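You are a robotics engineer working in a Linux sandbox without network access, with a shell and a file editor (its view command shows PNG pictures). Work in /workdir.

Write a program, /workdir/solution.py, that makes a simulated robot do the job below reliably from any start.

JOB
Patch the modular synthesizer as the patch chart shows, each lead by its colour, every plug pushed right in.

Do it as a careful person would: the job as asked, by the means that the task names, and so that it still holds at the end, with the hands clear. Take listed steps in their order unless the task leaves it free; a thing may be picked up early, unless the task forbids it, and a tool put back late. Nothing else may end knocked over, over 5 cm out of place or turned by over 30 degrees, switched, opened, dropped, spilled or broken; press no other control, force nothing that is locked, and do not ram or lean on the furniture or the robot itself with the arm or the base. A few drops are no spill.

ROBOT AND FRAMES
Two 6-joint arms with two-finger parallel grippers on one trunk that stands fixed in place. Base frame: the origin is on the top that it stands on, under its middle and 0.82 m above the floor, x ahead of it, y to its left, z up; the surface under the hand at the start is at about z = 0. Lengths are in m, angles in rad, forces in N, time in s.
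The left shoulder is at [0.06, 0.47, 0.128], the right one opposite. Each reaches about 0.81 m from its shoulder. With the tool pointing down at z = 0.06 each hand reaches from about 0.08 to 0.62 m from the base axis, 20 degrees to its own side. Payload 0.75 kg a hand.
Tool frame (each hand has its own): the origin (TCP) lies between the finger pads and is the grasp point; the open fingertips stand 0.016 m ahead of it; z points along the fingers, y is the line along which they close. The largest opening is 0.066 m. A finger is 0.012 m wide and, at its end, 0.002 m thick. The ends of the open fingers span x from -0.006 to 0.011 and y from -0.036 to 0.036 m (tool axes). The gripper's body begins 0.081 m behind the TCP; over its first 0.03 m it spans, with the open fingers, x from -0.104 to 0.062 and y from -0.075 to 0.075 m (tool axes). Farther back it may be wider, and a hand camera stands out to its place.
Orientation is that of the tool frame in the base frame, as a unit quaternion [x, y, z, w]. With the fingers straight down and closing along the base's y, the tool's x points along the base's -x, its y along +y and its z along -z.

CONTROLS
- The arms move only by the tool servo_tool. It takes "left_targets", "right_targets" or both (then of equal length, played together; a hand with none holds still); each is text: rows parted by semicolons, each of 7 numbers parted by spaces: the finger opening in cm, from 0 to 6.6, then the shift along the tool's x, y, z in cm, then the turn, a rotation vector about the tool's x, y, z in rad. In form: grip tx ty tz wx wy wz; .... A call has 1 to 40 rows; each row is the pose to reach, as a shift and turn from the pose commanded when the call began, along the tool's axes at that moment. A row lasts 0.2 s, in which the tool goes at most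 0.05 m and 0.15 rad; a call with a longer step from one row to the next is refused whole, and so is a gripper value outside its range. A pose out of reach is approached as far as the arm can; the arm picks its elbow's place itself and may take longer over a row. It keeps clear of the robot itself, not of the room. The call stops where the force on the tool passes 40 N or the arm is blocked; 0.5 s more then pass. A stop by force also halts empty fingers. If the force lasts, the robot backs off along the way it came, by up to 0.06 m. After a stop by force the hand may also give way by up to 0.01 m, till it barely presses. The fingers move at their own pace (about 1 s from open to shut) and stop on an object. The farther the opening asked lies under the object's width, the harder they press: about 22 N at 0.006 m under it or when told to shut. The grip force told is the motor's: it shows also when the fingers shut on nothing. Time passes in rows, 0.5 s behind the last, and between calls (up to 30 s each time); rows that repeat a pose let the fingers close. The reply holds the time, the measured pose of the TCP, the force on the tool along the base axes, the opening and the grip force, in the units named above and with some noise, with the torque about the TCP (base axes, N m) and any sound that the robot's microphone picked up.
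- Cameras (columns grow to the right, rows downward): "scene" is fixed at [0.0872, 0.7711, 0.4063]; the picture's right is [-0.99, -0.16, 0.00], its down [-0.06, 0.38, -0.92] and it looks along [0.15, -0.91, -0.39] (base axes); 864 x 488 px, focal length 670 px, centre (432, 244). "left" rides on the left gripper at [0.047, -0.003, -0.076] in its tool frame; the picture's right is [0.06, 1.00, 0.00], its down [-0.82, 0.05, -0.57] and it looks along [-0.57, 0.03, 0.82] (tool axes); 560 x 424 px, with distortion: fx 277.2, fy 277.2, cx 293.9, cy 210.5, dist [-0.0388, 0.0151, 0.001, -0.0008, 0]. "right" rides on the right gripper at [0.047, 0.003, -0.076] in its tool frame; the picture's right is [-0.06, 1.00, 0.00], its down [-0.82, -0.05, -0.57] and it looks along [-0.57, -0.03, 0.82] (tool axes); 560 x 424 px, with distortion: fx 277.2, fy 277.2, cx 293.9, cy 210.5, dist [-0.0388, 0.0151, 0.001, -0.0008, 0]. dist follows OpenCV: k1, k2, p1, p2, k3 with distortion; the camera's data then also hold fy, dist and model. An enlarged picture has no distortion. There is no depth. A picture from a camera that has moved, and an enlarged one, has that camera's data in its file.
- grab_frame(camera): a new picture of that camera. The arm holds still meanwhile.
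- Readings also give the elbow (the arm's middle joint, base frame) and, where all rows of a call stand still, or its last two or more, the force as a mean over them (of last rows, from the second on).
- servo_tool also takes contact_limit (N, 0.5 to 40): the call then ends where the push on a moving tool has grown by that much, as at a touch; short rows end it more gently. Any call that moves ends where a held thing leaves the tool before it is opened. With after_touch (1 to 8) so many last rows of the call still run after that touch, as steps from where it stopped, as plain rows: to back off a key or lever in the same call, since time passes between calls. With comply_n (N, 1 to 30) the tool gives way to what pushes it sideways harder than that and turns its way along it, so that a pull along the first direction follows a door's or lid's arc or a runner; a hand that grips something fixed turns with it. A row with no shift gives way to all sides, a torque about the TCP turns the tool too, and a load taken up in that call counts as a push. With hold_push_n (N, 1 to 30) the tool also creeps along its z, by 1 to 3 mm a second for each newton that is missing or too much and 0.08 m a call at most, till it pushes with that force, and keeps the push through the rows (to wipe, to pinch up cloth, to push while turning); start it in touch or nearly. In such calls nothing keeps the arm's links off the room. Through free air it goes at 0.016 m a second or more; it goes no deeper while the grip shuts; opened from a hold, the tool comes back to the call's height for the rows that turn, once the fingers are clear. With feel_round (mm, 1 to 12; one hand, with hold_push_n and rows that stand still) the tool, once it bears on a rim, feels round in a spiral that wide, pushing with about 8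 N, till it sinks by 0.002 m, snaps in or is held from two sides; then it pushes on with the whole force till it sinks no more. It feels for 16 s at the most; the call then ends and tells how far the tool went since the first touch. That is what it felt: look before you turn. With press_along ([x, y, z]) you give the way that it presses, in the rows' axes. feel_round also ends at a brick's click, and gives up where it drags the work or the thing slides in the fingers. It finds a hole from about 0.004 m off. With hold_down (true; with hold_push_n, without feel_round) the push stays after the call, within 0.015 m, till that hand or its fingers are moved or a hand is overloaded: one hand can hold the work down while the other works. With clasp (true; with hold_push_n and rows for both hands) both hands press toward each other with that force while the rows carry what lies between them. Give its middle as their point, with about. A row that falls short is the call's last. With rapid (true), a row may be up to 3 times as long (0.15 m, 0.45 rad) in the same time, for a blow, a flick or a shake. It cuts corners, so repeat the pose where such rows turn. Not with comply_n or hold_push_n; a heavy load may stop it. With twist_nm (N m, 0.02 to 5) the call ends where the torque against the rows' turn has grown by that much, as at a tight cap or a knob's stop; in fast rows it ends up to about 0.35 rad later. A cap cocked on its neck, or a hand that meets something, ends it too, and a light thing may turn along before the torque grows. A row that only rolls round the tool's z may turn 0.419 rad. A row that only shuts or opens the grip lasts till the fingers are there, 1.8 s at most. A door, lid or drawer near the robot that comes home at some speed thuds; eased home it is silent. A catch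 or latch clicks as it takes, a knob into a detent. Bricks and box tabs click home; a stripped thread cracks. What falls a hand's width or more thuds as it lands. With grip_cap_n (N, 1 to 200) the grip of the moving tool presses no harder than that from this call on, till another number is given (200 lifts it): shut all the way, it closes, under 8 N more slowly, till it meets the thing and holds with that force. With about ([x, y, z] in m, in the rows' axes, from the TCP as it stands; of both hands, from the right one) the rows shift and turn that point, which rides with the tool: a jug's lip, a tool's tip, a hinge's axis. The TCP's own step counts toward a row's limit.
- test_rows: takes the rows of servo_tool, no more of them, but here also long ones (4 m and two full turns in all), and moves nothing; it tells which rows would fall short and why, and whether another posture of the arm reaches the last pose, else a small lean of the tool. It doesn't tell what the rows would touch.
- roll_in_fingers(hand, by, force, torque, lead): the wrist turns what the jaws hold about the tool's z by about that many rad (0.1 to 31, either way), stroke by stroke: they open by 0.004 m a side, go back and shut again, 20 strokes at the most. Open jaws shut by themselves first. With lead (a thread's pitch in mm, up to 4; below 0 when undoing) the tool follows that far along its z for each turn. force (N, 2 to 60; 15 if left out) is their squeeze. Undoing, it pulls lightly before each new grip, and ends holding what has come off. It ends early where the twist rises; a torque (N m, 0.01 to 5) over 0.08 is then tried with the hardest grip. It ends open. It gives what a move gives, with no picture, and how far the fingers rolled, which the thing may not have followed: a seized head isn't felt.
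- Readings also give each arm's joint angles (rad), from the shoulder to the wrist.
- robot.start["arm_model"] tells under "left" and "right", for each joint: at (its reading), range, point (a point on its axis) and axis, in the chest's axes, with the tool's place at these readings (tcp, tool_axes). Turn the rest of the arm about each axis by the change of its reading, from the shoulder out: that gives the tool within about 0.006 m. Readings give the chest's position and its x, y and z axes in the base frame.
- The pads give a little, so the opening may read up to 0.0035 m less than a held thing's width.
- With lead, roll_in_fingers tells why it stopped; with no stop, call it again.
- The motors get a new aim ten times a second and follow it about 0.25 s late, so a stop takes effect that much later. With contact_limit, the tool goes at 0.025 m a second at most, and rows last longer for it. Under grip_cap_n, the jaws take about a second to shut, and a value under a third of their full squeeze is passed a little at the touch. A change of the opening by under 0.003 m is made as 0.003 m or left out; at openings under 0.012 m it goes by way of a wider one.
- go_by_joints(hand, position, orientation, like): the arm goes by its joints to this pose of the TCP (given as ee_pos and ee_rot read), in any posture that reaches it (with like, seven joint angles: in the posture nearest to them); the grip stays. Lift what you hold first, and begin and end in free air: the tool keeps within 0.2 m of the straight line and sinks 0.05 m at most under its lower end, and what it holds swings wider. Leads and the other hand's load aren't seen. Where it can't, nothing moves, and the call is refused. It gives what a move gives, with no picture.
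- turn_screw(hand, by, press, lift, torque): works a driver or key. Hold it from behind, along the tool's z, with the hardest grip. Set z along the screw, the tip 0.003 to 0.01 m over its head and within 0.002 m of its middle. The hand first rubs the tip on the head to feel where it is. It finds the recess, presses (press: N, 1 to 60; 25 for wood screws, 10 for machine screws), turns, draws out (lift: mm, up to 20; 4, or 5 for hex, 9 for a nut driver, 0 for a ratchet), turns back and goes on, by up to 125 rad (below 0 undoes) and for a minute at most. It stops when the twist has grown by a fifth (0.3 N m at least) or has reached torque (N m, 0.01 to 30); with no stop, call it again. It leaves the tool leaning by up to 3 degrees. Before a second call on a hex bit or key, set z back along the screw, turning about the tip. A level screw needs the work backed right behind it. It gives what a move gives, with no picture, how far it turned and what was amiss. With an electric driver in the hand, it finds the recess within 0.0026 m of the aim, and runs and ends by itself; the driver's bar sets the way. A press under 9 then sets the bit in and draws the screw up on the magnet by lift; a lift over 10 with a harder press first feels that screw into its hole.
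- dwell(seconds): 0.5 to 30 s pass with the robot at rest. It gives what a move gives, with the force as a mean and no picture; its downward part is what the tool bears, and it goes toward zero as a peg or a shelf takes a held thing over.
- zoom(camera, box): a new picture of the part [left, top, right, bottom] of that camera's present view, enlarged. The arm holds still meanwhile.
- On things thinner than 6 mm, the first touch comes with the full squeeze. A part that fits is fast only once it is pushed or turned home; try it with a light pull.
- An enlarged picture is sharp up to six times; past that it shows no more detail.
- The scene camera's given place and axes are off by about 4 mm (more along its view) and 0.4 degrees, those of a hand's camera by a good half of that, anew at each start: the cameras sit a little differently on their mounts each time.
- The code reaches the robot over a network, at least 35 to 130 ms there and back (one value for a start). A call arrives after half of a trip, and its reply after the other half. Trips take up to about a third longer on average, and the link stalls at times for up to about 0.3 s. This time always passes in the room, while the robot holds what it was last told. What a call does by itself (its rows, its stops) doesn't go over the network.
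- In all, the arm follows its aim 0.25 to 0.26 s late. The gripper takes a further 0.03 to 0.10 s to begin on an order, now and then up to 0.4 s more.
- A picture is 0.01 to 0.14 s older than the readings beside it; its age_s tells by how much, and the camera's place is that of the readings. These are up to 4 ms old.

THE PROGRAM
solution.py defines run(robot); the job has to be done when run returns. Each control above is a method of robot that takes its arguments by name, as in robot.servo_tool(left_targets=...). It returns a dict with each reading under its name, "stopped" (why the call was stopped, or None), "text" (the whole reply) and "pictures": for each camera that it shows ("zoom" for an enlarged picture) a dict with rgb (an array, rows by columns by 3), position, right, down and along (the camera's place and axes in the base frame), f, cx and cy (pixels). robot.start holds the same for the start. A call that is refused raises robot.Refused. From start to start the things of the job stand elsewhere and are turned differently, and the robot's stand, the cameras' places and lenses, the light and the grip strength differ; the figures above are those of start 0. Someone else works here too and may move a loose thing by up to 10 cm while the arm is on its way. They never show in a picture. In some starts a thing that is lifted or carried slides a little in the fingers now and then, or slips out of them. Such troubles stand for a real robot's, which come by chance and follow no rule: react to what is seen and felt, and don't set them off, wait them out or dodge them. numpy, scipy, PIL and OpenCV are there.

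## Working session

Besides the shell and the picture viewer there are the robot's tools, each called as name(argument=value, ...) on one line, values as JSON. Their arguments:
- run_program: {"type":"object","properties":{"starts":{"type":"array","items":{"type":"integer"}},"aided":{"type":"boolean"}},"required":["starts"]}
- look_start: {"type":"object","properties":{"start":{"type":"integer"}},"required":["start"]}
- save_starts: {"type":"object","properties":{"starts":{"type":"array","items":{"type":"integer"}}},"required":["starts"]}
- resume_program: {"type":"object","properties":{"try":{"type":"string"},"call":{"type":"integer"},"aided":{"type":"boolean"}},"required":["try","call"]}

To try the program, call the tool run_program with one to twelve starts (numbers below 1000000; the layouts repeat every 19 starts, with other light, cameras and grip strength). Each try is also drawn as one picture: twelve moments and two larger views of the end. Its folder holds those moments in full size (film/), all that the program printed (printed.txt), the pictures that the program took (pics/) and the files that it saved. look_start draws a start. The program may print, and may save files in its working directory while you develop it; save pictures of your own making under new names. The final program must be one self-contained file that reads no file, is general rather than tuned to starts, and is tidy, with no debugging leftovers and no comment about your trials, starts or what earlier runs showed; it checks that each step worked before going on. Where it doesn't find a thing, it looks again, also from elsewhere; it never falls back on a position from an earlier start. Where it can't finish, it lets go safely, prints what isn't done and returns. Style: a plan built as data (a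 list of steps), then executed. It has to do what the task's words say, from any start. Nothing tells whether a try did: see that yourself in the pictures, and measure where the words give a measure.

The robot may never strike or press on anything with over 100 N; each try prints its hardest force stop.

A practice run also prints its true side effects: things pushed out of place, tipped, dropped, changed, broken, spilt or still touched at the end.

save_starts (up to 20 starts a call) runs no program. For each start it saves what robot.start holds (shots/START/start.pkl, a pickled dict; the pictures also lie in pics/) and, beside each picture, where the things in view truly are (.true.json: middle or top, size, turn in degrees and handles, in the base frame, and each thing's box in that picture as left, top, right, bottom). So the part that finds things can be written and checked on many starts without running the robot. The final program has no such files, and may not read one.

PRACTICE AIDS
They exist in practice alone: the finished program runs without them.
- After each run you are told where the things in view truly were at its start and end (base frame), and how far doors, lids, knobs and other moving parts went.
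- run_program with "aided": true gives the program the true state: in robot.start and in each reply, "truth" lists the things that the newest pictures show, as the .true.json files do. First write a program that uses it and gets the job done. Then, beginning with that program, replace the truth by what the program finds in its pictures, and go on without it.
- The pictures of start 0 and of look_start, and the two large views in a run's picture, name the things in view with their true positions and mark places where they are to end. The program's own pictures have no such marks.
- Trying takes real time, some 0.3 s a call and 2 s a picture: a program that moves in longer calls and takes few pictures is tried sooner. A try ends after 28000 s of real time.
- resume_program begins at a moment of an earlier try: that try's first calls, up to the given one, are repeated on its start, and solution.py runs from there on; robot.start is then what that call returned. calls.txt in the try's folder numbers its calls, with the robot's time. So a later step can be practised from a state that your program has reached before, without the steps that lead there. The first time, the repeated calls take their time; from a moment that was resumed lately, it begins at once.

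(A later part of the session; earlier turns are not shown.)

View /workdir/tmp/m.png

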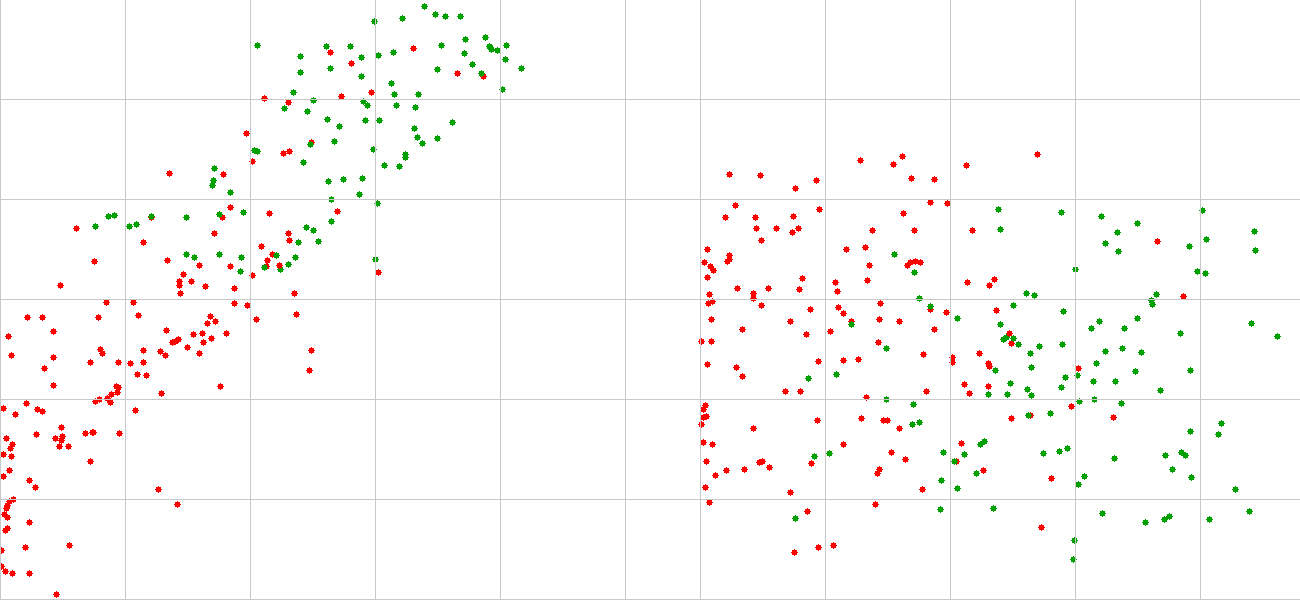

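```bash
cd /workdir; ls; ls src dev runs; wc -l src/* dev/*; cat src/a_base.py
```

```text
dev
pics
runs
shots
solution.py
src
start0
tmp
dev:
an1.py
an2.py
an3.py
an4.py
an5.py
calib.py
e1.py
e10.py
e11.py
e12.py
e2.py
e3.py
e4.py
e5.py
e6.py
e7.py
e8.py
e9.py
kin.py
lib.py
lib0.py
lib1.py
mech.py
mont.py
pre.py
showfit.py
t1.py

runs:
002_start1
003_start0
004_start0
005_start0
005_start10
006_start0
007_start0
008_start0
009_start0
010_start0
011_start0
012_start0
013_start0
014_start0
015_start0

src:
a_base.py
b_panel.py
c_solids.py
d_plug.py
  393 src/a_base.py
  241 src/b_panel.py
   40 src/c_solids.py
  113 src/d_plug.py
   21 dev/an1.py
  107 dev/an2.py
   17 dev/an3.py
   38 dev/an4.py
   26 dev/an5.py
   24 dev/calib.py
   20 dev/e1.py
   17 dev/e10.py
   45 dev/e11.py
   11 dev/e12.py
   25 dev/e2.py
   19 dev/e3.py
   23 dev/e4.py
   29 dev/e5.py
   30 dev/e6.py
   25 dev/e7.py
   32 dev/e8.py
   47 dev/e9.py
   25 dev/kin.py
   28 dev/lib.py
   43 dev/lib0.py
   20 dev/lib1.py
   45 dev/mech.py
   15 dev/mont.py
   21 dev/pre.py
    7 dev/showfit.py
   12 dev/t1.py
 1559 total
"""Patch a modular synthesizer as its patch chart shows.

The panel's jacks serve as the target on which both arms and their cameras are calibrated.
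Each plug is pinched from above where it lies, swung upright in the fingers against the other
hand's fingertip, measured in the hand, set over its jack, pushed home and checked.
"""
import functools
import itertools

import cv2
import numpy as np
from scipy import ndimage
from scipy.spatial import ConvexHull
from scipy.spatial.transform import Rotation

HANDS = ("left", "right")
UP = np.array([0.0, 0.0, 1.0])

# The synthesizer, in its own frame: origin in the middle of the panel, x towards the knobs.
PANEL_Z = 0.054
MAT_Z = 0.008
HALF_CASE = np.array([0.075, 0.154])
JACKS = {(c, r): np.array([0.0145 - 0.034 * r, 0.12 - 0.048 * c, 0.0])
         for c in range(6) for r in range(3)}
GRID = np.array(list(JACKS.values()))
RING_RADIUS = 0.0056


class Trouble(Exception):
    """A step did not work out."""


def say(*words):
    print(*words, flush=True)


# ---------------------------------------------------------------- geometry

def unit(v):
    v = np.asarray(v, float)
    return v / (np.linalg.norm(v, axis=-1, keepdims=True) + 1e-12)


def norm(v):
    return np.linalg.norm(v, axis=-1)


def turn(vector):
    return cv2.Rodrigues(np.asarray(vector, float))[0]


def turn_of(matrix):
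    return Rotation.from_matrix(matrix).as_rotvec()


def wrap(angle):
    return (angle + np.pi) % (2 * np.pi) - np.pi


def angle_about(axis, u, v):
    return np.arctan2(axis @ np.cross(u, v), u @ v - (u @ axis) * (v @ axis))


def tool_axes(heading, pitch=0.0, roll=0.0):
    """Fingers down with the tool's x along `heading`, then pitched about y and rolled about x."""
    return (turn([0, 0, heading]) @ np.diag([1.0, -1.0, -1.0])
            @ turn([0, pitch, 0]) @ turn([roll, 0, 0]))


def gauss_newton(residuals, x, steps, rounds):
    """Least squares with a numerical Jacobian; returns the solution and its information matrix."""
    x = np.array(x, float)
    for _ in range(rounds):
        e = residuals(x)
        jac = np.array([(residuals(x + d) - e) / h for d, h in zip(np.diag(steps), steps)]).T
        info = jac.T @ jac
        x -= np.linalg.solve(info, jac.T @ e)
    return x, info


class View:
    """A picture with the place and the axes (right, down, along) of its camera."""

    def __init__(self, picture, place=None, axes=None):
        told = np.array([picture[k] for k in ("right", "down", "along")], float).T
        self.told_place = np.array(picture["position"], float)
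        self.told_axes = Rotation.from_matrix(told).as_matrix()
        self.place = self.told_place if place is None else place
        self.axes = self.told_axes if axes is None else axes
        self.rgb = np.asarray(picture["rgb"])
        self.size = np.array(self.rgb.shape[1::-1])
        self.focal = np.array([picture["f"], picture.get("fy", picture["f"])], float)
        self.centre = np.array([picture["cx"], picture["cy"]], float) - 0.5
        self.dist = np.array(picture.get("dist", np.zeros(5)), float)

    def project(self, points, place=None, axes=None):
        d = (points - (self.place if place is None else place)) @ (self.axes if axes is None else axes)
        x, y = np.moveaxis(d[..., :2] / np.maximum(d[..., 2:], 1e-4), -1, 0)
        k1, k2, p1, p2, k3 = self.dist
        r = np.minimum(x * x + y * y, 3.0)
        g = 1 + r * (k1 + r * (k2 + r * k3))
        bent = [x * g + 2 * p1 * x * y + p2 * (r + 2 * np.minimum(x * x, 3.0)),
                y * g + 2 * p2 * x * y + p1 * (r + 2 * np.minimum(y * y, 3.0))]
        return np.stack(bent, -1) * self.focal + self.centre

    def rays(self, pixels):
        flat = ((np.asarray(pixels, float) - self.centre) / self.focal).reshape(-1, 1, 2)
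        flat = cv2.undistortPoints(flat, np.eye(3), self.dist)[:, 0]
        return unit(np.c_[flat, np.ones(len(flat))] @ self.axes.T)

    def on_level(self, pixels, z):
        rays = self.rays(pixels)
        return self.place + rays * ((z - self.place[2]) / np.minimum(rays[:, 2:], -1e-3))

    def shows(self, pixels, margin=0):
        return np.all((pixels >= margin) & (pixels <= self.size - 1 - margin), axis=-1)

    def sample(self, image, points):
        """The image's values where an (m, n, 3) array of points falls; zero outside."""
        pixels = np.clip(self.project(points), -1e4, 1e4).astype(np.float32)
        return cv2.remap(image, pixels[..., 0], pixels[..., 1], cv2.INTER_LINEAR)

    def grey(self):
        return self.rgb.astype(np.float32).mean(2)


def level_map(centre, axes, half, step):
    """Points of a level raster about `centre`; rows run along the first axis."""
    a, b = (np.arange(-round(h / step), round(h / step) + 1) * step for h in half)
    return centre + a[:, None, None] * axes[:, 0] + b[None, :, None] * axes[:, 1]


# ---------------------------------------------------------------- the arms

class Chain:
    """One arm's kinematics, and the errors between its readings and the truth.

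    The errors are six joint offsets, the shift and tilt of the arm's foot, and the shift and
    turn of the camera on its mount.
    """
    SPREAD = np.array([0.05] * 6 + [0.005] * 3 + [0.01] * 2 + [0.002] * 3 + [0.003] * 3)

    def __init__(self, start, hand):
        model = start["arm_model"][hand]
        chest, origin = np.array(start["chest axes"], float).T, np.array(start["chest position"])
        moving = [i for i, axis in enumerate(model["axis"]) if norm(axis) > 0.5]
        self.moving = moving
        self.at = np.array(model["at"])[moving]
        self.low, self.high = np.array(model["range"])[moving].T
        self.points = np.array(model["point"])[moving] @ chest.T + origin
        self.axes = unit(np.array(model["axis"])[moving] @ chest.T)
        self.tcp = chest @ model["tcp"] + origin
        self.tool = Rotation.from_matrix(chest @ np.array(model["tool_axes"]).T).as_matrix()
        self.shoulder = self.points[1]
        self.errors = np.zeros(len(self.SPREAD))

    def links(self, q):
        """The TCP, the tool's axes and the joints' places as the readings would give them."""
        rot, shift, joints = np.eye(3), np.zeros(3), []
        for axis, point, angle in zip(self.axes, self.points, q - self.at):
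            joints.append(rot @ point + shift)
            step = turn(axis * angle)
            shift, rot = shift + rot @ (point - step @ point), rot @ step
        return rot @ self.tcp + shift, rot @ self.tool, np.array(joints)

    def read_pose(self, q):
        return self.links(q)[:2]

    def read_joints(self, p, rot):
        """The joint angles (elbow up, wrist bent forward) for a pose; None if out of reach."""
        a, (_, shoulder, elbow, _, wrist, _) = self.axes, self.points
        change = rot @ self.tool.T
        goal = p + change @ (wrist - self.tcp) - shoulder
        upper, fore = elbow - shoulder, wrist - elbow
        bend = (goal @ goal - upper @ upper - fore @ fore) / (2 * norm(upper) * norm(fore))
        if abs(bend) > 1:
            return None
        now = angle_about(a[2], upper, fore)
        t2 = np.sign(now) * np.arccos(bend) - now
        t0 = angle_about(a[0], wrist - shoulder, goal)
        t1 = angle_about(a[1], upper + turn(a[2] * t2) @ fore, turn(-a[0] * t0) @ goal)
        rest = (turn(a[0] * t0) @ turn(a[1] * t1) @ turn(a[2] * t2)).T @ change
        last = rest @ a[5]
        t4 = np.arccos(np.clip(a[3] @ last, -1, 1)) - self.at[4]
        t3 = angle_about(a[3], turn(a[4] * t4) @ a[5], last)
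        rest = (turn(a[3] * t3) @ turn(a[4] * t4)).T @ rest
        t5 = angle_about(a[5], a[4], rest @ a[4])
        return wrap(self.at + [t0, t1, t2, t3, t4, t5])

    def true_pose(self, q, errors=None):
        e = self.errors if errors is None else errors
        p, rot = self.read_pose(q + e[:6])
        tilt = turn([e[9], e[10], 0.0])
        return self.shoulder + tilt @ (p - self.shoulder) + e[6:9], tilt @ rot

    def true_joints(self, p, rot):
        """The readings at which the tool truly has this pose; None if out of reach."""
        e = self.errors
        tilt = turn([e[9], e[10], 0.0]).T
        q = self.read_joints(self.shoulder + tilt @ (p - e[6:9] - self.shoulder), tilt @ rot)
        return None if q is None else wrap(q - e[:6])

    def true_camera(self, q, place, axes, errors=None):
        """Where a hand camera truly is whose place and axes are told so at the readings q."""
        e = self.errors if errors is None else errors
        (p0, r0), (p, rot) = self.read_pose(q), self.true_pose(q, e)
        return p + rot @ (r0.T @ (place - p0) + e[11:14]), rot @ turn(e[14:17]) @ r0.T @ axes

    def jacobian(self, q, point):
        """How a point of the tool frame moves with each joint."""
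        here, *moved = [p + rot @ point for p, rot in map(self.true_pose, [q, *(q + 1e-5 * np.eye(6))])]
        return (np.array(moved) - here).T / 1e-5

    def room(self, q):
        """How far the joints are from their stops, a stretched elbow and a straight wrist."""
        if q is None:
            return -1.0
        return min(np.min(q - self.low), np.min(self.high - q), q[2] - 0.2, q[4] - 0.2)


class Hand:
    """Moves one arm in true coordinates.

    Friction makes every joint stop short of its command.  The command therefore leads the goal
    by a sag and half a dead band for each joint, which are learnt from move to move.
    """
    HALF_BAND = np.array([0.002, 0.019, 0.007, 0.004, 0.005, 0.003])

    def __init__(self, link, name):
        self.link, self.name = link, name
        self.chain = Chain(link.state, name)
        self.grip = min(link.state[name + "_width"], 0.066)
        self.command = self.read_pose()
        self.lead = np.c_[np.zeros(6), self.HALF_BAND]
        self.doubt = np.array([np.diag([h, h / 3]) ** 2 for h in self.HALF_BAND])
        self.way = np.zeros(6)
        self.white, self.other = np.ones(3), None
        self.lens = View(link.state["pictures"][name])
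        p, rot = self.read_pose()
        self.mount = rot.T @ (self.lens.told_place - p), rot.T @ self.lens.told_axes

    def read(self, what):
        return self.link.state[f"{self.name}_{what}"]

    def read_pose(self):
        return np.array(self.read("ee_pos")), Rotation.from_quat(self.read("ee_rot")).as_matrix()

    def joints(self):
        told = np.array(self.read("joint angles"))[self.chain.moving]
        fine = self.chain.read_joints(*self.read_pose())
        return fine if fine is not None and np.abs(fine - told).max() < 0.02 else told

    def pose(self):
        return self.chain.true_pose(self.joints())

    def opening(self):
        return round(self.read("width"), 3)

    def camera_at(self, p, rot):
        e = self.chain.errors
        return p + rot @ (self.mount[0] + e[11:14]), rot @ turn(e[14:17]) @ self.mount[1]

    def servo(self, poses, **options):
        """Send poses, given like the readings, as the rows of one call."""
        p0, r0 = self.command
        rows = [np.r_[100 * self.grip, 100 * r0.T @ (p - p0), turn_of(r0.T @ rot)] for p, rot in poses]
        options[self.name + "_targets"] = "; ".join(" ".join(f"{x:.5f}" for x in row) for row in rows)
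        reply = self.link.call("servo_tool", **options)
        self.command = poses[-1]
        if "out of reach" in reply["text"] and not reply["stopped"]:
            reply["stopped"] = "out of reach"
        if reply["stopped"] or "hold_push_n" in options:
            self.command = self.read_pose()
            self.doubt[:, 0, 0] += (2 * self.HALF_BAND) ** 2
        return reply

    def take_up_command(self):
        """Give the present pose as an absolute command, so that the command is known again."""
        p, rot = self.chain.read_pose(self.joints() + self.lead[:, 0])
        reply = self.link.call("go_by_joints", hand=self.name, position=list(p),
                               orientation=list(Rotation.from_matrix(rot).as_quat()), like=self.read("joint angles"))
        self.command = p, rot
        return reply

    def set_grip(self, opening, **options):
        self.grip = opening
        return self.servo([self.command] * 2, **options)

    def follow(self, path, pace=0.03, **options):
        """Follow a path of joint readings; returns why the arm stopped early, or None."""
        before = self.joints()
        poses, q = [self.command], before
        for goal in path:
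            self.way = np.where(np.abs(goal - q) > 0.0007, np.sign(goal - q), self.way)
            q = np.where(np.abs(goal - q) > 0.0007, goal, q)
            aim = goal + self.lead[:, 0] + self.lead[:, 1] * self.way
            (p0, r0), (p, rot) = poses[-1], self.chain.read_pose(aim)
            swing = turn_of(r0.T @ rot)
            count = int(max(norm(p - p0) / pace, norm(swing) / 0.14)) + 1
            poses += [(p0 + (p - p0) * i / count, r0 @ turn(swing * i / count)) for i in range(1, count + 1)]
        poses = poses[1:] + poses[-1:]
        for i in range(0, len(poses), 21):
            stopped = self.servo(poses[i:i + 21], **options)["stopped"]
            if stopped:
                return stopped
        self.learn(path[-1] - self.joints(), np.abs(path[-1] - before).max())
        return None

    def rest(self):
        """Put the command in the middle of the dead bands, so that the arm doesn't creep."""
        self.way = np.zeros(6)
        self.servo([self.chain.read_pose(self.joints() + self.lead[:, 0])])

    def learn(self, short, travel):
        for j, h in enumerate(self.HALF_BAND):
            self.doubt[j] += np.diag([0.0007 ** 2 + min(travel, 1.0) * (h / 2) ** 2, min(travel, 1.0) * (h / 6) ** 2])
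            seen = np.array([1.0, self.way[j]])
            gain = self.doubt[j] @ seen / (seen @ self.doubt[j] @ seen + 0.0015 ** 2)
            self.lead[j] += gain * np.clip(short[j], -3 * h - 0.01, 3 * h + 0.01)
            self.lead[j, 1] = np.clip(self.lead[j, 1], 0.3 * h, 1.6 * h)
            self.doubt[j] -= np.outer(gain, seen @ self.doubt[j])

    def line(self, p, rot, start=None, pace=0.03):
        """Joint readings along the straight way to a pose; None where it leaves the arm's reach."""
        q0 = self.joints() if start is None else start
        q1 = self.chain.true_joints(p, rot)
        if self.chain.room(q1) < 0:
            return None
        p0 = self.chain.true_pose(q0)[0]
        count = int(max(norm(p - p0) / (0.9 * pace), np.abs(q1 - q0).max() / 0.11)) + 1
        path = [q0]
        for s in np.arange(1, count + 1) / count:
            q = self.chain.true_joints(p0 + s * (p - p0), self.chain.true_pose(q0 + s * (q1 - q0))[1])
            if self.chain.room(q) < min(0.0, self.chain.room(q0)) - 0.01 or np.abs(q - path[-1]).max() > 0.6:
                return None
            path.append(q)
        return path[1:]

    def move(self, p, rot, pace=0.03, **options):
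        """Go to a pose in a straight line, or by the joints where no straight line leads there."""
        path = self.line(p, rot, pace=pace)
        if path is None:
            q0, q1 = self.joints(), self.chain.true_joints(p, rot)
            if self.chain.room(q1) < 0:
                raise Trouble(f"the {self.name} hand can't reach {np.round(p, 3)}")
            path = list(np.linspace(q0, q1, int(np.abs(q1 - q0).max() / 0.06) + 2)[1:])
        return self.follow(path, pace, **options)

    def settle(self, p, rot, within, point=np.zeros(3), tries=5):
        """Correct the pose until `point` (tool frame) is that near its goal; returns what is left."""
        for i in range(tries + 1):
            now, axes = self.pose()
            miss = now + axes @ point - p - rot @ point
            if i == tries or np.all(np.abs(miss) <= within):
                return miss
            self.move(p, rot)

    def look(self, point=None, width=None):
        """A picture of the hand's camera: whole, or enlarged to `width` metres about `point`."""
        if point is None:
            view = View(self.link.call("grab_frame", camera=self.name)["pictures"][self.name])
        else:
            place, axes = self.camera_at(*self.pose())
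            size = self.lens.size
            half = np.clip(width / norm(point - place) * self.lens.focal[0] / size[0], 0.17, 1.0) * size / 2
            middle = np.clip(self.lens.project(point, place, axes), half, size - half)
            box = [int(round(x)) for x in np.r_[middle - half, middle + half]]
            view = View(self.link.call("zoom", camera=self.name, box=box)["pictures"]["zoom"])
        view.hand, view.joints, view.opening, view.white = self, self.joints(), self.read("width"), self.white
        self.place_view(view)
        view.hands = [((view.tcp, view.tool_axes), round(view.opening, 3)), (self.other.pose(), self.other.opening())]
        return view

    def place_view(self, view):
        view.place, view.axes = self.chain.true_camera(view.joints, view.told_place, view.told_axes)
        view.tool_axes = view.axes @ self.camera_at(np.zeros(3), np.eye(3))[1].T
        view.tcp = view.place - self.camera_at(np.zeros(3), view.tool_axes)[0]


class Link:
    """Calls the robot and keeps its latest readings."""

    def __init__(self, robot):
        self.robot, self.state = robot, robot.start

    def call(self, control, **arguments):
        try:
            reply = getattr(self.robot, control)(**arguments)
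        except self.robot.Refused as refusal:
            raise Trouble(f"{control} was refused: {refusal}") from refusal
        if "left_ee_pos" in reply:
            self.state = reply
        return reply
```

```bash
cd /workdir; cat src/b_panel.py
```

```text
# ---------------------------------------------------------------- the panel

def finger_outlines(view, tcp, axes, opening, place=None, camera_axes=None):
    """The convex outlines, in pixels, of a hand's two fingers."""
    shape = np.array([[0.008, 0, 0.017], [-0.007, 0, 0.017], [0.008, 0.003, 0.017], [0.021, 0.0, -0.05],
                      [-0.02, 0, -0.06], [0.021, 0.036, -0.036], [0.02, 0.04, -0.06], [-0.02, 0.04, -0.06]])
    return [cv2.convexHull(view.project(tcp + ((shape + [0, opening / 2, 0]) * [1, side, 1]) @ axes.T,
                                        place, camera_axes).astype(np.float32)) for side in (1, -1)]


def behind_fingers(outlines, pixels, margin=0.0):
    return np.array([any(cv2.pointPolygonTest(o, (float(u), float(v)), True) > -margin for o in outlines)
                     for u, v in pixels])


def find_grid(points, is_basis):
    """Number points that form a grid of six columns and three rows: {(column, row): index}.

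    `is_basis` tells whether two steps may be those to the next column and the next row.  The
    points found must span the whole grid, so that their numbering is beyond doubt.
    """
    best = {}
    for i, seed in enumerate(points):
        if i in best.values():
            continue
        near = np.argsort(norm(points - seed))[1:9]
        for j, k in itertools.permutations(near, 2):
            if not is_basis(points[j] - seed, points[k] - seed):
                continue
            found = grow_grid(points, {(0, 0): i, (1, 0): j, (0, 1): k})
            for c0, r0 in itertools.product(range(-5, 1), range(-2, 1)):
                window = {(c - c0, r - r0): n for (c, r), n in found.items() if (c - c0, r - r0) in JACKS}
                rows = np.bincount([r for _, r in window], minlength=3)
                if len(window) > len(best) and rows.min() >= 2 and len({c for c, _ in window}) == 6:
                    best = window
    return best


def grow_grid(points, found):
    while True:
        nodes, places = np.array(list(found), float), points[list(found.values())]
        mapping = None
        if len(found) >= 8 and np.sum(np.unique(nodes[:, 1], return_counts=True)[1] >= 3) >= 2:
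            mapping = cv2.findHomography(nodes, places)[0]
        if mapping is None:
            mapping = np.vstack([np.linalg.lstsq(np.c_[nodes, np.ones(len(nodes))], places, rcond=None)[0].T, [0, 0, 1]])
        count = len(found)
        for node in {(c + a, r + b) for c, r in found for a in (-1, 0, 1) for b in (-1, 0, 1)} - set(found):
            here, below = cv2.perspectiveTransform(np.array([[node, (node[0], node[1] + 1)]], float), mapping)[0]
            n = int(np.argmin(norm(points - here)))
            if norm(points[n] - here) < 0.14 * norm(below - here) and n not in found.values():
                found[node] = n
        if len(found) == count or len(found) > 30:
            return found


def ring_middles(view, raster, step):
    """The points of a level raster at which the picture shows a jack's grey ring."""
    grey = cv2.GaussianBlur(view.sample(view.grey(), raster), (0, 0), 0.0005 / step)

    def shifted(radius, angle):
        shift = np.c_[np.eye(2), radius / step * np.array([np.cos(angle), np.sin(angle)])]
        return cv2.warpAffine(grey, shift, grey.shape[::-1])

    contrasts = []
    for angle in np.arange(16) * np.pi / 8:
        outside = shifted(1.27 * RING_RADIUS, angle)
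        contrasts.append((outside - shifted(0.73 * RING_RADIUS, angle)) / (outside + 20))
    score = np.sort(contrasts, 0)[:3].mean(0)
    return raster[(score == ndimage.maximum_filter(score, int(0.012 / step))) & (score > 0.08)]


def measure_ring(view, grey, middle, reach=0.0018):
    """The pixel of the middle of the ring that lies near `middle`; None if no ring is seen there."""
    angles = np.arange(32) * np.pi / 16
    ways = np.c_[np.cos(angles), np.sin(angles), np.zeros(32)]
    basis = np.c_[ways[:, :2], np.ones(32)]
    for reach in (reach, 0.0016, 0.0014):
        radii = RING_RADIUS + np.linspace(-reach, reach, 37)
        profile = view.sample(grey, middle + radii[None, :, None] * ways[:, None])
        rise = np.maximum(np.gradient(ndimage.gaussian_filter1d(profile, 2, axis=1), axis=1), 0) ** 2
        edge = (rise * radii).sum(1) / (rise.sum(1) + 1e-9)
        ratio = profile[:, -5:].mean(1) / (profile[:, :5].mean(1) + 1)
        plausible = (ratio > 1.1) & (ratio < 2.6)
        if plausible.sum() < 14:
            return None
        fit, weight = np.array([0, 0, RING_RADIUS]), plausible.astype(float)
        for scale in (0.0006, 0.0003, 0.00015, 0.00015):
            fit = np.linalg.lstsq(basis * weight[:, None], edge * weight, rcond=None)[0]
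            weight = plausible / (1 + ((edge - basis @ fit) / scale) ** 2)
        middle = middle + [fit[0], fit[1], 0.0]
    if (weight > 0.4).sum() < 16 or abs(fit[2] - RING_RADIUS) > 0.0005:
        return None
    return view.project(middle)


def resect(view, points, pixels, spread):
    """Set a view's camera so that it shows `points` at `pixels`; returns the misses in pixels."""
    place, axes = view.place, view.axes
    spread, x, weight = np.repeat(spread, 3), np.zeros(6), np.ones(len(points))

    def misses(x):
        return view.project(points, place + x[:3], turn(x[3:]) @ axes) - pixels

    for scale in (3.0, 1.0, 0.4, 0.4):
        x, info = gauss_newton(lambda x: np.r_[(misses(x) * weight[:, None]).ravel() / 0.1, x / spread],
                               x, np.full(6, 1e-6), 2)
        weight = 1 / np.sqrt(1 + (norm(misses(x)) / (scale * view.focal[0] / 280)) ** 2)
    view.place, view.axes = place + x[:3], turn(x[3:]) @ axes
    view.info = info - np.diag(spread ** -2.0)
    return norm(misses(x))


class Panel:
    """Where the synthesizer stands."""

    def __init__(self, x, y, yaw):
        self.stand = np.array([x, y, yaw])
        self.centre, self.axes = np.array([x, y, PANEL_Z]), turn([0, 0, yaw])

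    def world(self, local):
        return self.centre + local @ self.axes.T

    def local(self, points):
        return (points - self.centre) @ self.axes

    def jack(self, key):
        return self.world(JACKS[key])

    def rings(self, view, reach=0.0018):
        """The jacks whose rings a view shows about where they should be, with their pixels."""
        grey = view.grey()
        seen = {key: measure_ring(view, grey, self.jack(key), reach) for key in JACKS
                if view.shows(view.project(self.jack(key)), 3)}
        return {key: pixel for key, pixel in seen.items() if pixel is not None}

    def fix_view(self, view, rings, spread):
        return resect(view, np.array([self.jack(k) for k in rings]), np.array(list(rings.values())), spread)


def spot_panel(view):
    """Search a view for the grid of jacks: the panel as this view places it, and the rings' pixels."""
    step = 0.0009
    middle = view.on_level(view.size * [0.5, 0.3], PANEL_Z)[0]
    places = ring_middles(view, level_map(middle, np.eye(3), (0.22, 0.32), step), step)

    def is_basis(a, b):
        return (0.037 < norm(a) < 0.061 and 0.58 < norm(b) / norm(a) < 0.85 and unit(a)[1] < -0.7
                and unit(b)[0] < -0.7 and abs(unit(a) @ unit(b)) < 0.3)

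    found = find_grid(places[:, :2], is_basis) if len(places) >= 9 else {}
    if len(found) < 9:
        return None, {}
    local, places = np.array([JACKS[key] for key in found]), places[list(found.values())]
    a, b = local - local.mean(0), places - places.mean(0)
    yaw = np.arctan2(np.cross(a, b)[:, 2].sum(), (a * b).sum())
    panel = Panel(*(places.mean(0) - turn([0, 0, yaw]) @ local.mean(0))[:2], yaw)
    return panel, dict(zip(found, view.project(places)))


def sharpen(view, panel, rings):
    """Set a view's camera by the rings it shows; tells whether they fit well."""
    for _ in range(2):
        panel.fix_view(view, rings, (0.1, 0.3))
        rings = panel.rings(view)
        if len(rings) < 9:
            return False
    return np.median(panel.fix_view(view, rings, (0.1, 0.3))) < 0.25


class Calibration:
    """Fits the errors of both arms and the panel's place to all sightings of the panel."""
    NOISE = np.array([0.0003] * 3 + [0.0008] * 3)

    def __init__(self, hands):
        self.hands, self.sightings, self.panel, self.info = hands, [], None, None

    def add(self, view):
        panel, rings = spot_panel(view)
        if panel is None or not sharpen(view, self.panel or panel, rings):
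            return False
        self.panel = self.panel or panel
        to_panel = np.kron(np.eye(2), self.panel.axes)
        doubt = np.linalg.inv(to_panel.T @ view.info @ to_panel) + np.diag(self.NOISE ** 2)
        self.sightings.append((view, self.panel.local(view.place), self.panel.axes.T @ view.axes,
                               np.linalg.cholesky(np.linalg.inv(doubt)).T))
        self.solve()
        return True

    def misses(self, x, sightings):
        panel, errors = Panel(*x[-3:]), dict(zip(HANDS, np.split(x[:-3], 2)))
        out = []
        for view, place, axes, weight in sightings:
            p, rot = view.hand.chain.true_camera(view.joints, view.told_place, view.told_axes, errors[view.hand.name])
            out.append(weight @ np.r_[panel.local(p) - place, turn_of(panel.axes.T @ rot @ axes.T)])
        return np.array(out)

    def solve(self):
        x = np.concatenate([self.hands[h].chain.errors for h in HANDS] + [self.panel.stand])
        spread = np.tile(Chain.SPREAD, 2)
        x, self.info = gauss_newton(lambda x: np.r_[self.misses(x, self.sightings).ravel(), x[:-3] / spread],
                                    x, np.full(len(x), 1e-5), 2)
        for name, errors in zip(HANDS, np.split(x[:-3], 2)):
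            self.hands[name].chain.errors = errors
        self.panel = Panel(*x[-3:])
        self.worst = norm(self.misses(x, self.sightings))

    def viewpoints(self, hand, count):
        """Varied poses from which a hand sees the whole grid, each telling the most that is new."""
        rng, options = np.random.default_rng(0), []
        side = np.sign(hand.chain.shoulder[1])
        for _ in range(2500):
            rot = tool_axes(np.pi + side * rng.uniform(-1.3, 1.9), rng.uniform(-0.7, 0.7), rng.uniform(-0.6, 0.6))
            aim = self.panel.world(GRID.mean(0) + rng.uniform(-0.03, 0.03, 3) * [1, 1, 0])
            p = aim - rot @ unit([-0.2, 0, 1]) * rng.uniform(0.19, 0.36) - rot @ hand.mount[0]
            q = hand.chain.true_joints(p, rot)
            if hand.chain.room(q) < 0.12 or p[2] < 0.16 or not 0.14 < p[0] < self.panel.centre[0] + 0.07:
                continue
            wrist = hand.chain.links(q)[2][4]
            if abs(q[3]) > 1.7 or q[0] > 1.25 or min(norm(wrist[:2]), norm(p[:2])) < 0.21:
                continue
            camera = hand.camera_at(p, rot)
            pixels = hand.lens.project(self.panel.world(GRID), *camera)
            hidden = behind_fingers(finger_outlines(hand.lens, p, rot, 0.066, *camera), pixels, 8)
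            if np.sum(hand.lens.shows(pixels, 15) & ~hidden) >= 17 and len(options) < 80:
                options.append((q, self.sensitivity(hand, q)))
        info, chosen = np.diag(Chain.SPREAD ** -2.0), []
        while options and len(chosen) < count:
            gains = [np.linalg.slogdet(info + jac.T @ jac)[1] for _, jac in options]
            q, jac = options.pop(int(np.argmax(gains)))
            info += jac.T @ jac
            chosen.append(q)
        return sorted(chosen, key=lambda q: q[5])

    def sensitivity(self, hand, q):
        p, rot = hand.chain.read_pose(q)
        told = p + rot @ hand.mount[0], rot @ hand.mount[1]
        moved = [hand.chain.true_camera(q, *told, 1e-4 * d) for d in np.eye(len(Chain.SPREAD))]
        return np.array([np.r_[a - told[0], turn_of(b @ told[1].T)] / self.NOISE for a, b in moved]).T / 1e-4
```

```bash
cd /workdir; cat src/c_solids.py src/d_plug.py
```

```text
# ---------------------------------------------------------------- keeping clear

def box(x, y, z):
    return np.array(list(itertools.product(x, y, z)))


class Body:
    """A few convex parts, each given by its corners."""

    def __init__(self, parts, fine=0.012):
        planes = [np.unique(ConvexHull(corners).equations.round(7), axis=0) for corners in parts]
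        self.planes, self.firsts = np.vstack(planes), np.cumsum([0] + [len(p) for p in planes[:-1]])
        self.points = np.vstack([np.linspace(a, b, int(norm(a - b) / fine) + 2)
                                 for corners, faces in zip(parts, planes)
                                 for a, b in itertools.combinations(corners, 2)
                                 if np.sum(np.abs(np.c_[[a, b], [1, 1]] @ faces.T).max(0) < 1e-6) >= 2])

    def distance(self, points):
        """At least how far each point lies outside."""
        return np.maximum.reduceat(points @ self.planes[:, :3].T + self.planes[:, 3], self.firsts, axis=1).min(1)

    def gap(self, pose, other, other_pose=(np.zeros(3), np.eye(3))):
        shift, rot = other_pose[1].T @ (pose[0] - other_pose[0]), other_pose[1].T @ pose[1]
        return min(other.distance(self.points @ rot.T + shift).min(), self.distance((other.points - shift) @ rot).min())


def finger_parts(opening, side):
    tip = np.vstack([box((-0.0015, 0.009), (0, 0.002), (0.016,)), box((-0.024, 0.02), (0.005, 0.024), (-0.03,))])
    root = box((-0.03, 0.031), (0.005, 0.029), (-0.074, -0.03))
    return [(part + [0, opening / 2, 0]) * [1, side, 1] for part in (tip, root)]


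@functools.lru_cache(None)
def gripper(opening):
    """A hand in its tool frame: fingers, rail, the two camera housings and the wrist."""
    return Body(finger_parts(opening, 1) + finger_parts(opening, -1) + [
        box((-0.028, 0.024), (-0.076, 0.076), (-0.1, -0.074)), box((0.02, 0.063), (-0.014, 0.014), (-0.096, -0.072)),
        box((-0.118, -0.03), (-0.023, 0.023), (-0.14, -0.094)), box((-0.04, 0.04), (-0.04, 0.04), (-0.23, -0.1))])


# ---------------------------------------------------------------- seeing plugs

# A plug's pose is a pair: the middle of its shoulder, where the pin leaves the barrel, and the
# way its pin points.
PIN, BARREL, RELIEF, BARREL_RADIUS = 0.0135, 0.024, 0.0095, 0.005
FLANK = np.r_[np.c_[np.linspace(0.001, 0.022, 15), np.full(15, BARREL_RADIUS)],
              np.c_[np.linspace(0.0255, 0.0325, 6), np.linspace(0.0037, 0.0029, 6)]]


def middle_of(plug):
    return plug[0] - plug[1] * BARREL / 2


def to_world(pose, plug):
    return pose[0] + pose[1] @ plug[0], pose[1] @ plug[1]


def to_tool(pose, plug):
    return (plug[0] - pose[0]) @ pose[1], plug[1] @ pose[1]


def chroma(rgb, white):
    """Colours as complex numbers: the angle is the hue and the length the saturation."""
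    balanced = rgb / white * white.mean()
    arrow = balanced @ np.exp(2j * np.pi * np.arange(3) / 3)
    top = balanced.max(-1)
    return arrow / (np.abs(arrow) + 1e-6) * (top - balanced.min(-1)) / (top + 4)


def likeness(view, colour):
    """How much each pixel has of a colour: about 1 on a lead of that colour."""
    if not hasattr(view, "chroma"):
        view.chroma = chroma(cv2.GaussianBlur(view.rgb.astype(np.float32), (0, 0), 0.8), view.white)
    ratio = view.chroma / colour
    tolerance = 0.2 if 0 < np.angle(colour) % (2 * np.pi) < 1.2 else 0.4
    return (np.minimum(np.abs(ratio), 1.1) * np.exp(-(np.angle(ratio) / tolerance) ** 4)).astype(np.float32)


def outline(plug, eye):
    """Points on the outline of a plug's coloured part as seen from `eye`, and the outward ways."""
    shoulder, axis = plug
    sight = unit(shoulder - eye)
    side, ahead, slant = unit(np.cross(axis, sight)), unit(axis - (axis @ sight) * sight), axis @ sight
    bulge = np.cross(side, axis) * np.sign(np.cross(side, axis) @ ahead + 1e-9)
    points = [shoulder - FLANK[:, :1] * axis + sign * FLANK[:, 1:] * side for sign in (1, -1)]
    ways = [np.tile(sign * side, (len(FLANK), 1)) for sign in (1, -1)]
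    for back, radius, sines, sign in ((0.0, BARREL_RADIUS, (0.1, 0.3, 0.45, 0.55, 0.65, 0.75, 0.85), 1),
                                      (BARREL, 0.0047, (0.9,), -1), (BARREL + RELIEF, 0.0028, (0.8,), -1)):
        sin = np.r_[sines, np.negative(sines)][:, None]
        cos = sign * np.sqrt(1 - sin ** 2)
        points.append(shoulder - back * axis + radius * (sin * side + cos * bulge))
        ways.append(sin * abs(slant) * side + cos * ahead)
    points, ways = np.vstack(points), np.vstack(ways)
    rays = unit(points - eye)
    return points, unit(ways - np.sum(ways * rays, 1, keepdims=True) * rays)


def in_sight(view, points):
    """Which points lie in the picture and behind no part of either hand."""
    along = points[:, None] + unit(view.place - points)[:, None] * np.arange(0.001, 0.075, 0.002)[:, None]
    seen = view.shows(view.project(points), 2)
    for (p, rot), opening in view.hands:
        seen &= gripper(opening).distance((along.reshape(-1, 3) - p) @ rot).reshape(len(points), -1).min(1) > 0.0002
    return seen


def edges(view, image, points, ways, reach):
    """How far outward of each point the colour ends, and how clearly."""
    steps = np.linspace(-reach, reach, 41)
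    profile = ndimage.gaussian_filter1d(view.sample(image, points[:, None] + steps[:, None] * ways[:, None]), 1.5, axis=1)
    fall = np.maximum(-np.gradient(profile, axis=1), 0)
    peak = np.argmax(fall * np.exp(-(steps / reach) ** 2), axis=1)
    near = fall * (np.abs(steps - steps[peak, None]) <= max(reach / 4, 0.0003))
    return near @ steps / (near.sum(1) + 1e-9), near.sum(1)


def fit_plug(views, colour, guess, doubt=(0.01, 0.5), reach=0.003):
    """Fit a plug's outline to the views, starting from a guess that is off by about `doubt`.

    Returns the pose and, for each view, the share of the outline in sight that was found.
    Each picture may be a little out of place as a whole, and its edges a little too wide.
    """
    images, plug = [likeness(view, colour) for view in views], guess
    size = 6 + 4 * len(views)
    spread = np.r_[np.broadcast_to(doubt[0], 3), np.full(3, doubt[1]), np.tile([3e-4, 3e-4, 3e-4, 4e-5], len(views))]
    slack = np.zeros((len(views), 4))
    for reach in (reach, reach, 0.6 * reach, 0.0012, 0.0008, 0.0008):
        centre, rows, misses, clear, owner = middle_of(plug), [], [], [], []
        for i, (view, image) in enumerate(zip(views, images)):
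            points, ways = outline(plug, view.place)
            seen = in_sight(view, points)
            points, ways = points[seen], ways[seen]
            block = np.zeros((len(points), size))
            block[:, :6] = np.c_[ways, np.cross(points - centre, ways)]
            block[:, 6 + 4 * i:10 + 4 * i] = np.c_[ways, np.ones(len(ways))]
            found, clarity = edges(view, image, points + slack[i, :3], ways, reach) if seen.any() else ([], [])
            rows.append(block)
            misses.append(found + ways @ slack[i, :3])
            clear.append(clarity)
            owner.append(np.full(len(points), i))
        rows, misses, clear, owner = np.vstack(rows), np.concatenate(misses), np.concatenate(clear) > 0.2, np.concatenate(owner)
        back = np.r_[middle_of(guess) - centre, np.cross(plug[1], guess[1]), np.zeros(size - 6)]
        weight = clear * 1.0
        for scale in (reach / 2, reach / 4, reach / 6):
            info = rows.T @ (rows * weight[:, None]) / scale ** 2 + np.diag(spread ** -2.0)
            x = np.linalg.solve(info, rows.T @ (misses * weight) / scale ** 2 + back / spread ** 2)
            weight = clear / (1 + ((rows @ x - misses) / scale) ** 2) ** 2
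        axis, slack = turn(x[3:6]) @ plug[1], x[6:].reshape(-1, 4)
        plug = centre + x[:3] + axis * BARREL / 2, axis
    good = clear & (np.abs(rows @ x - misses) < 0.0003)
    return plug, np.array([good[owner == i].sum() / max(np.sum(owner == i), 20) for i in range(len(views))])
```

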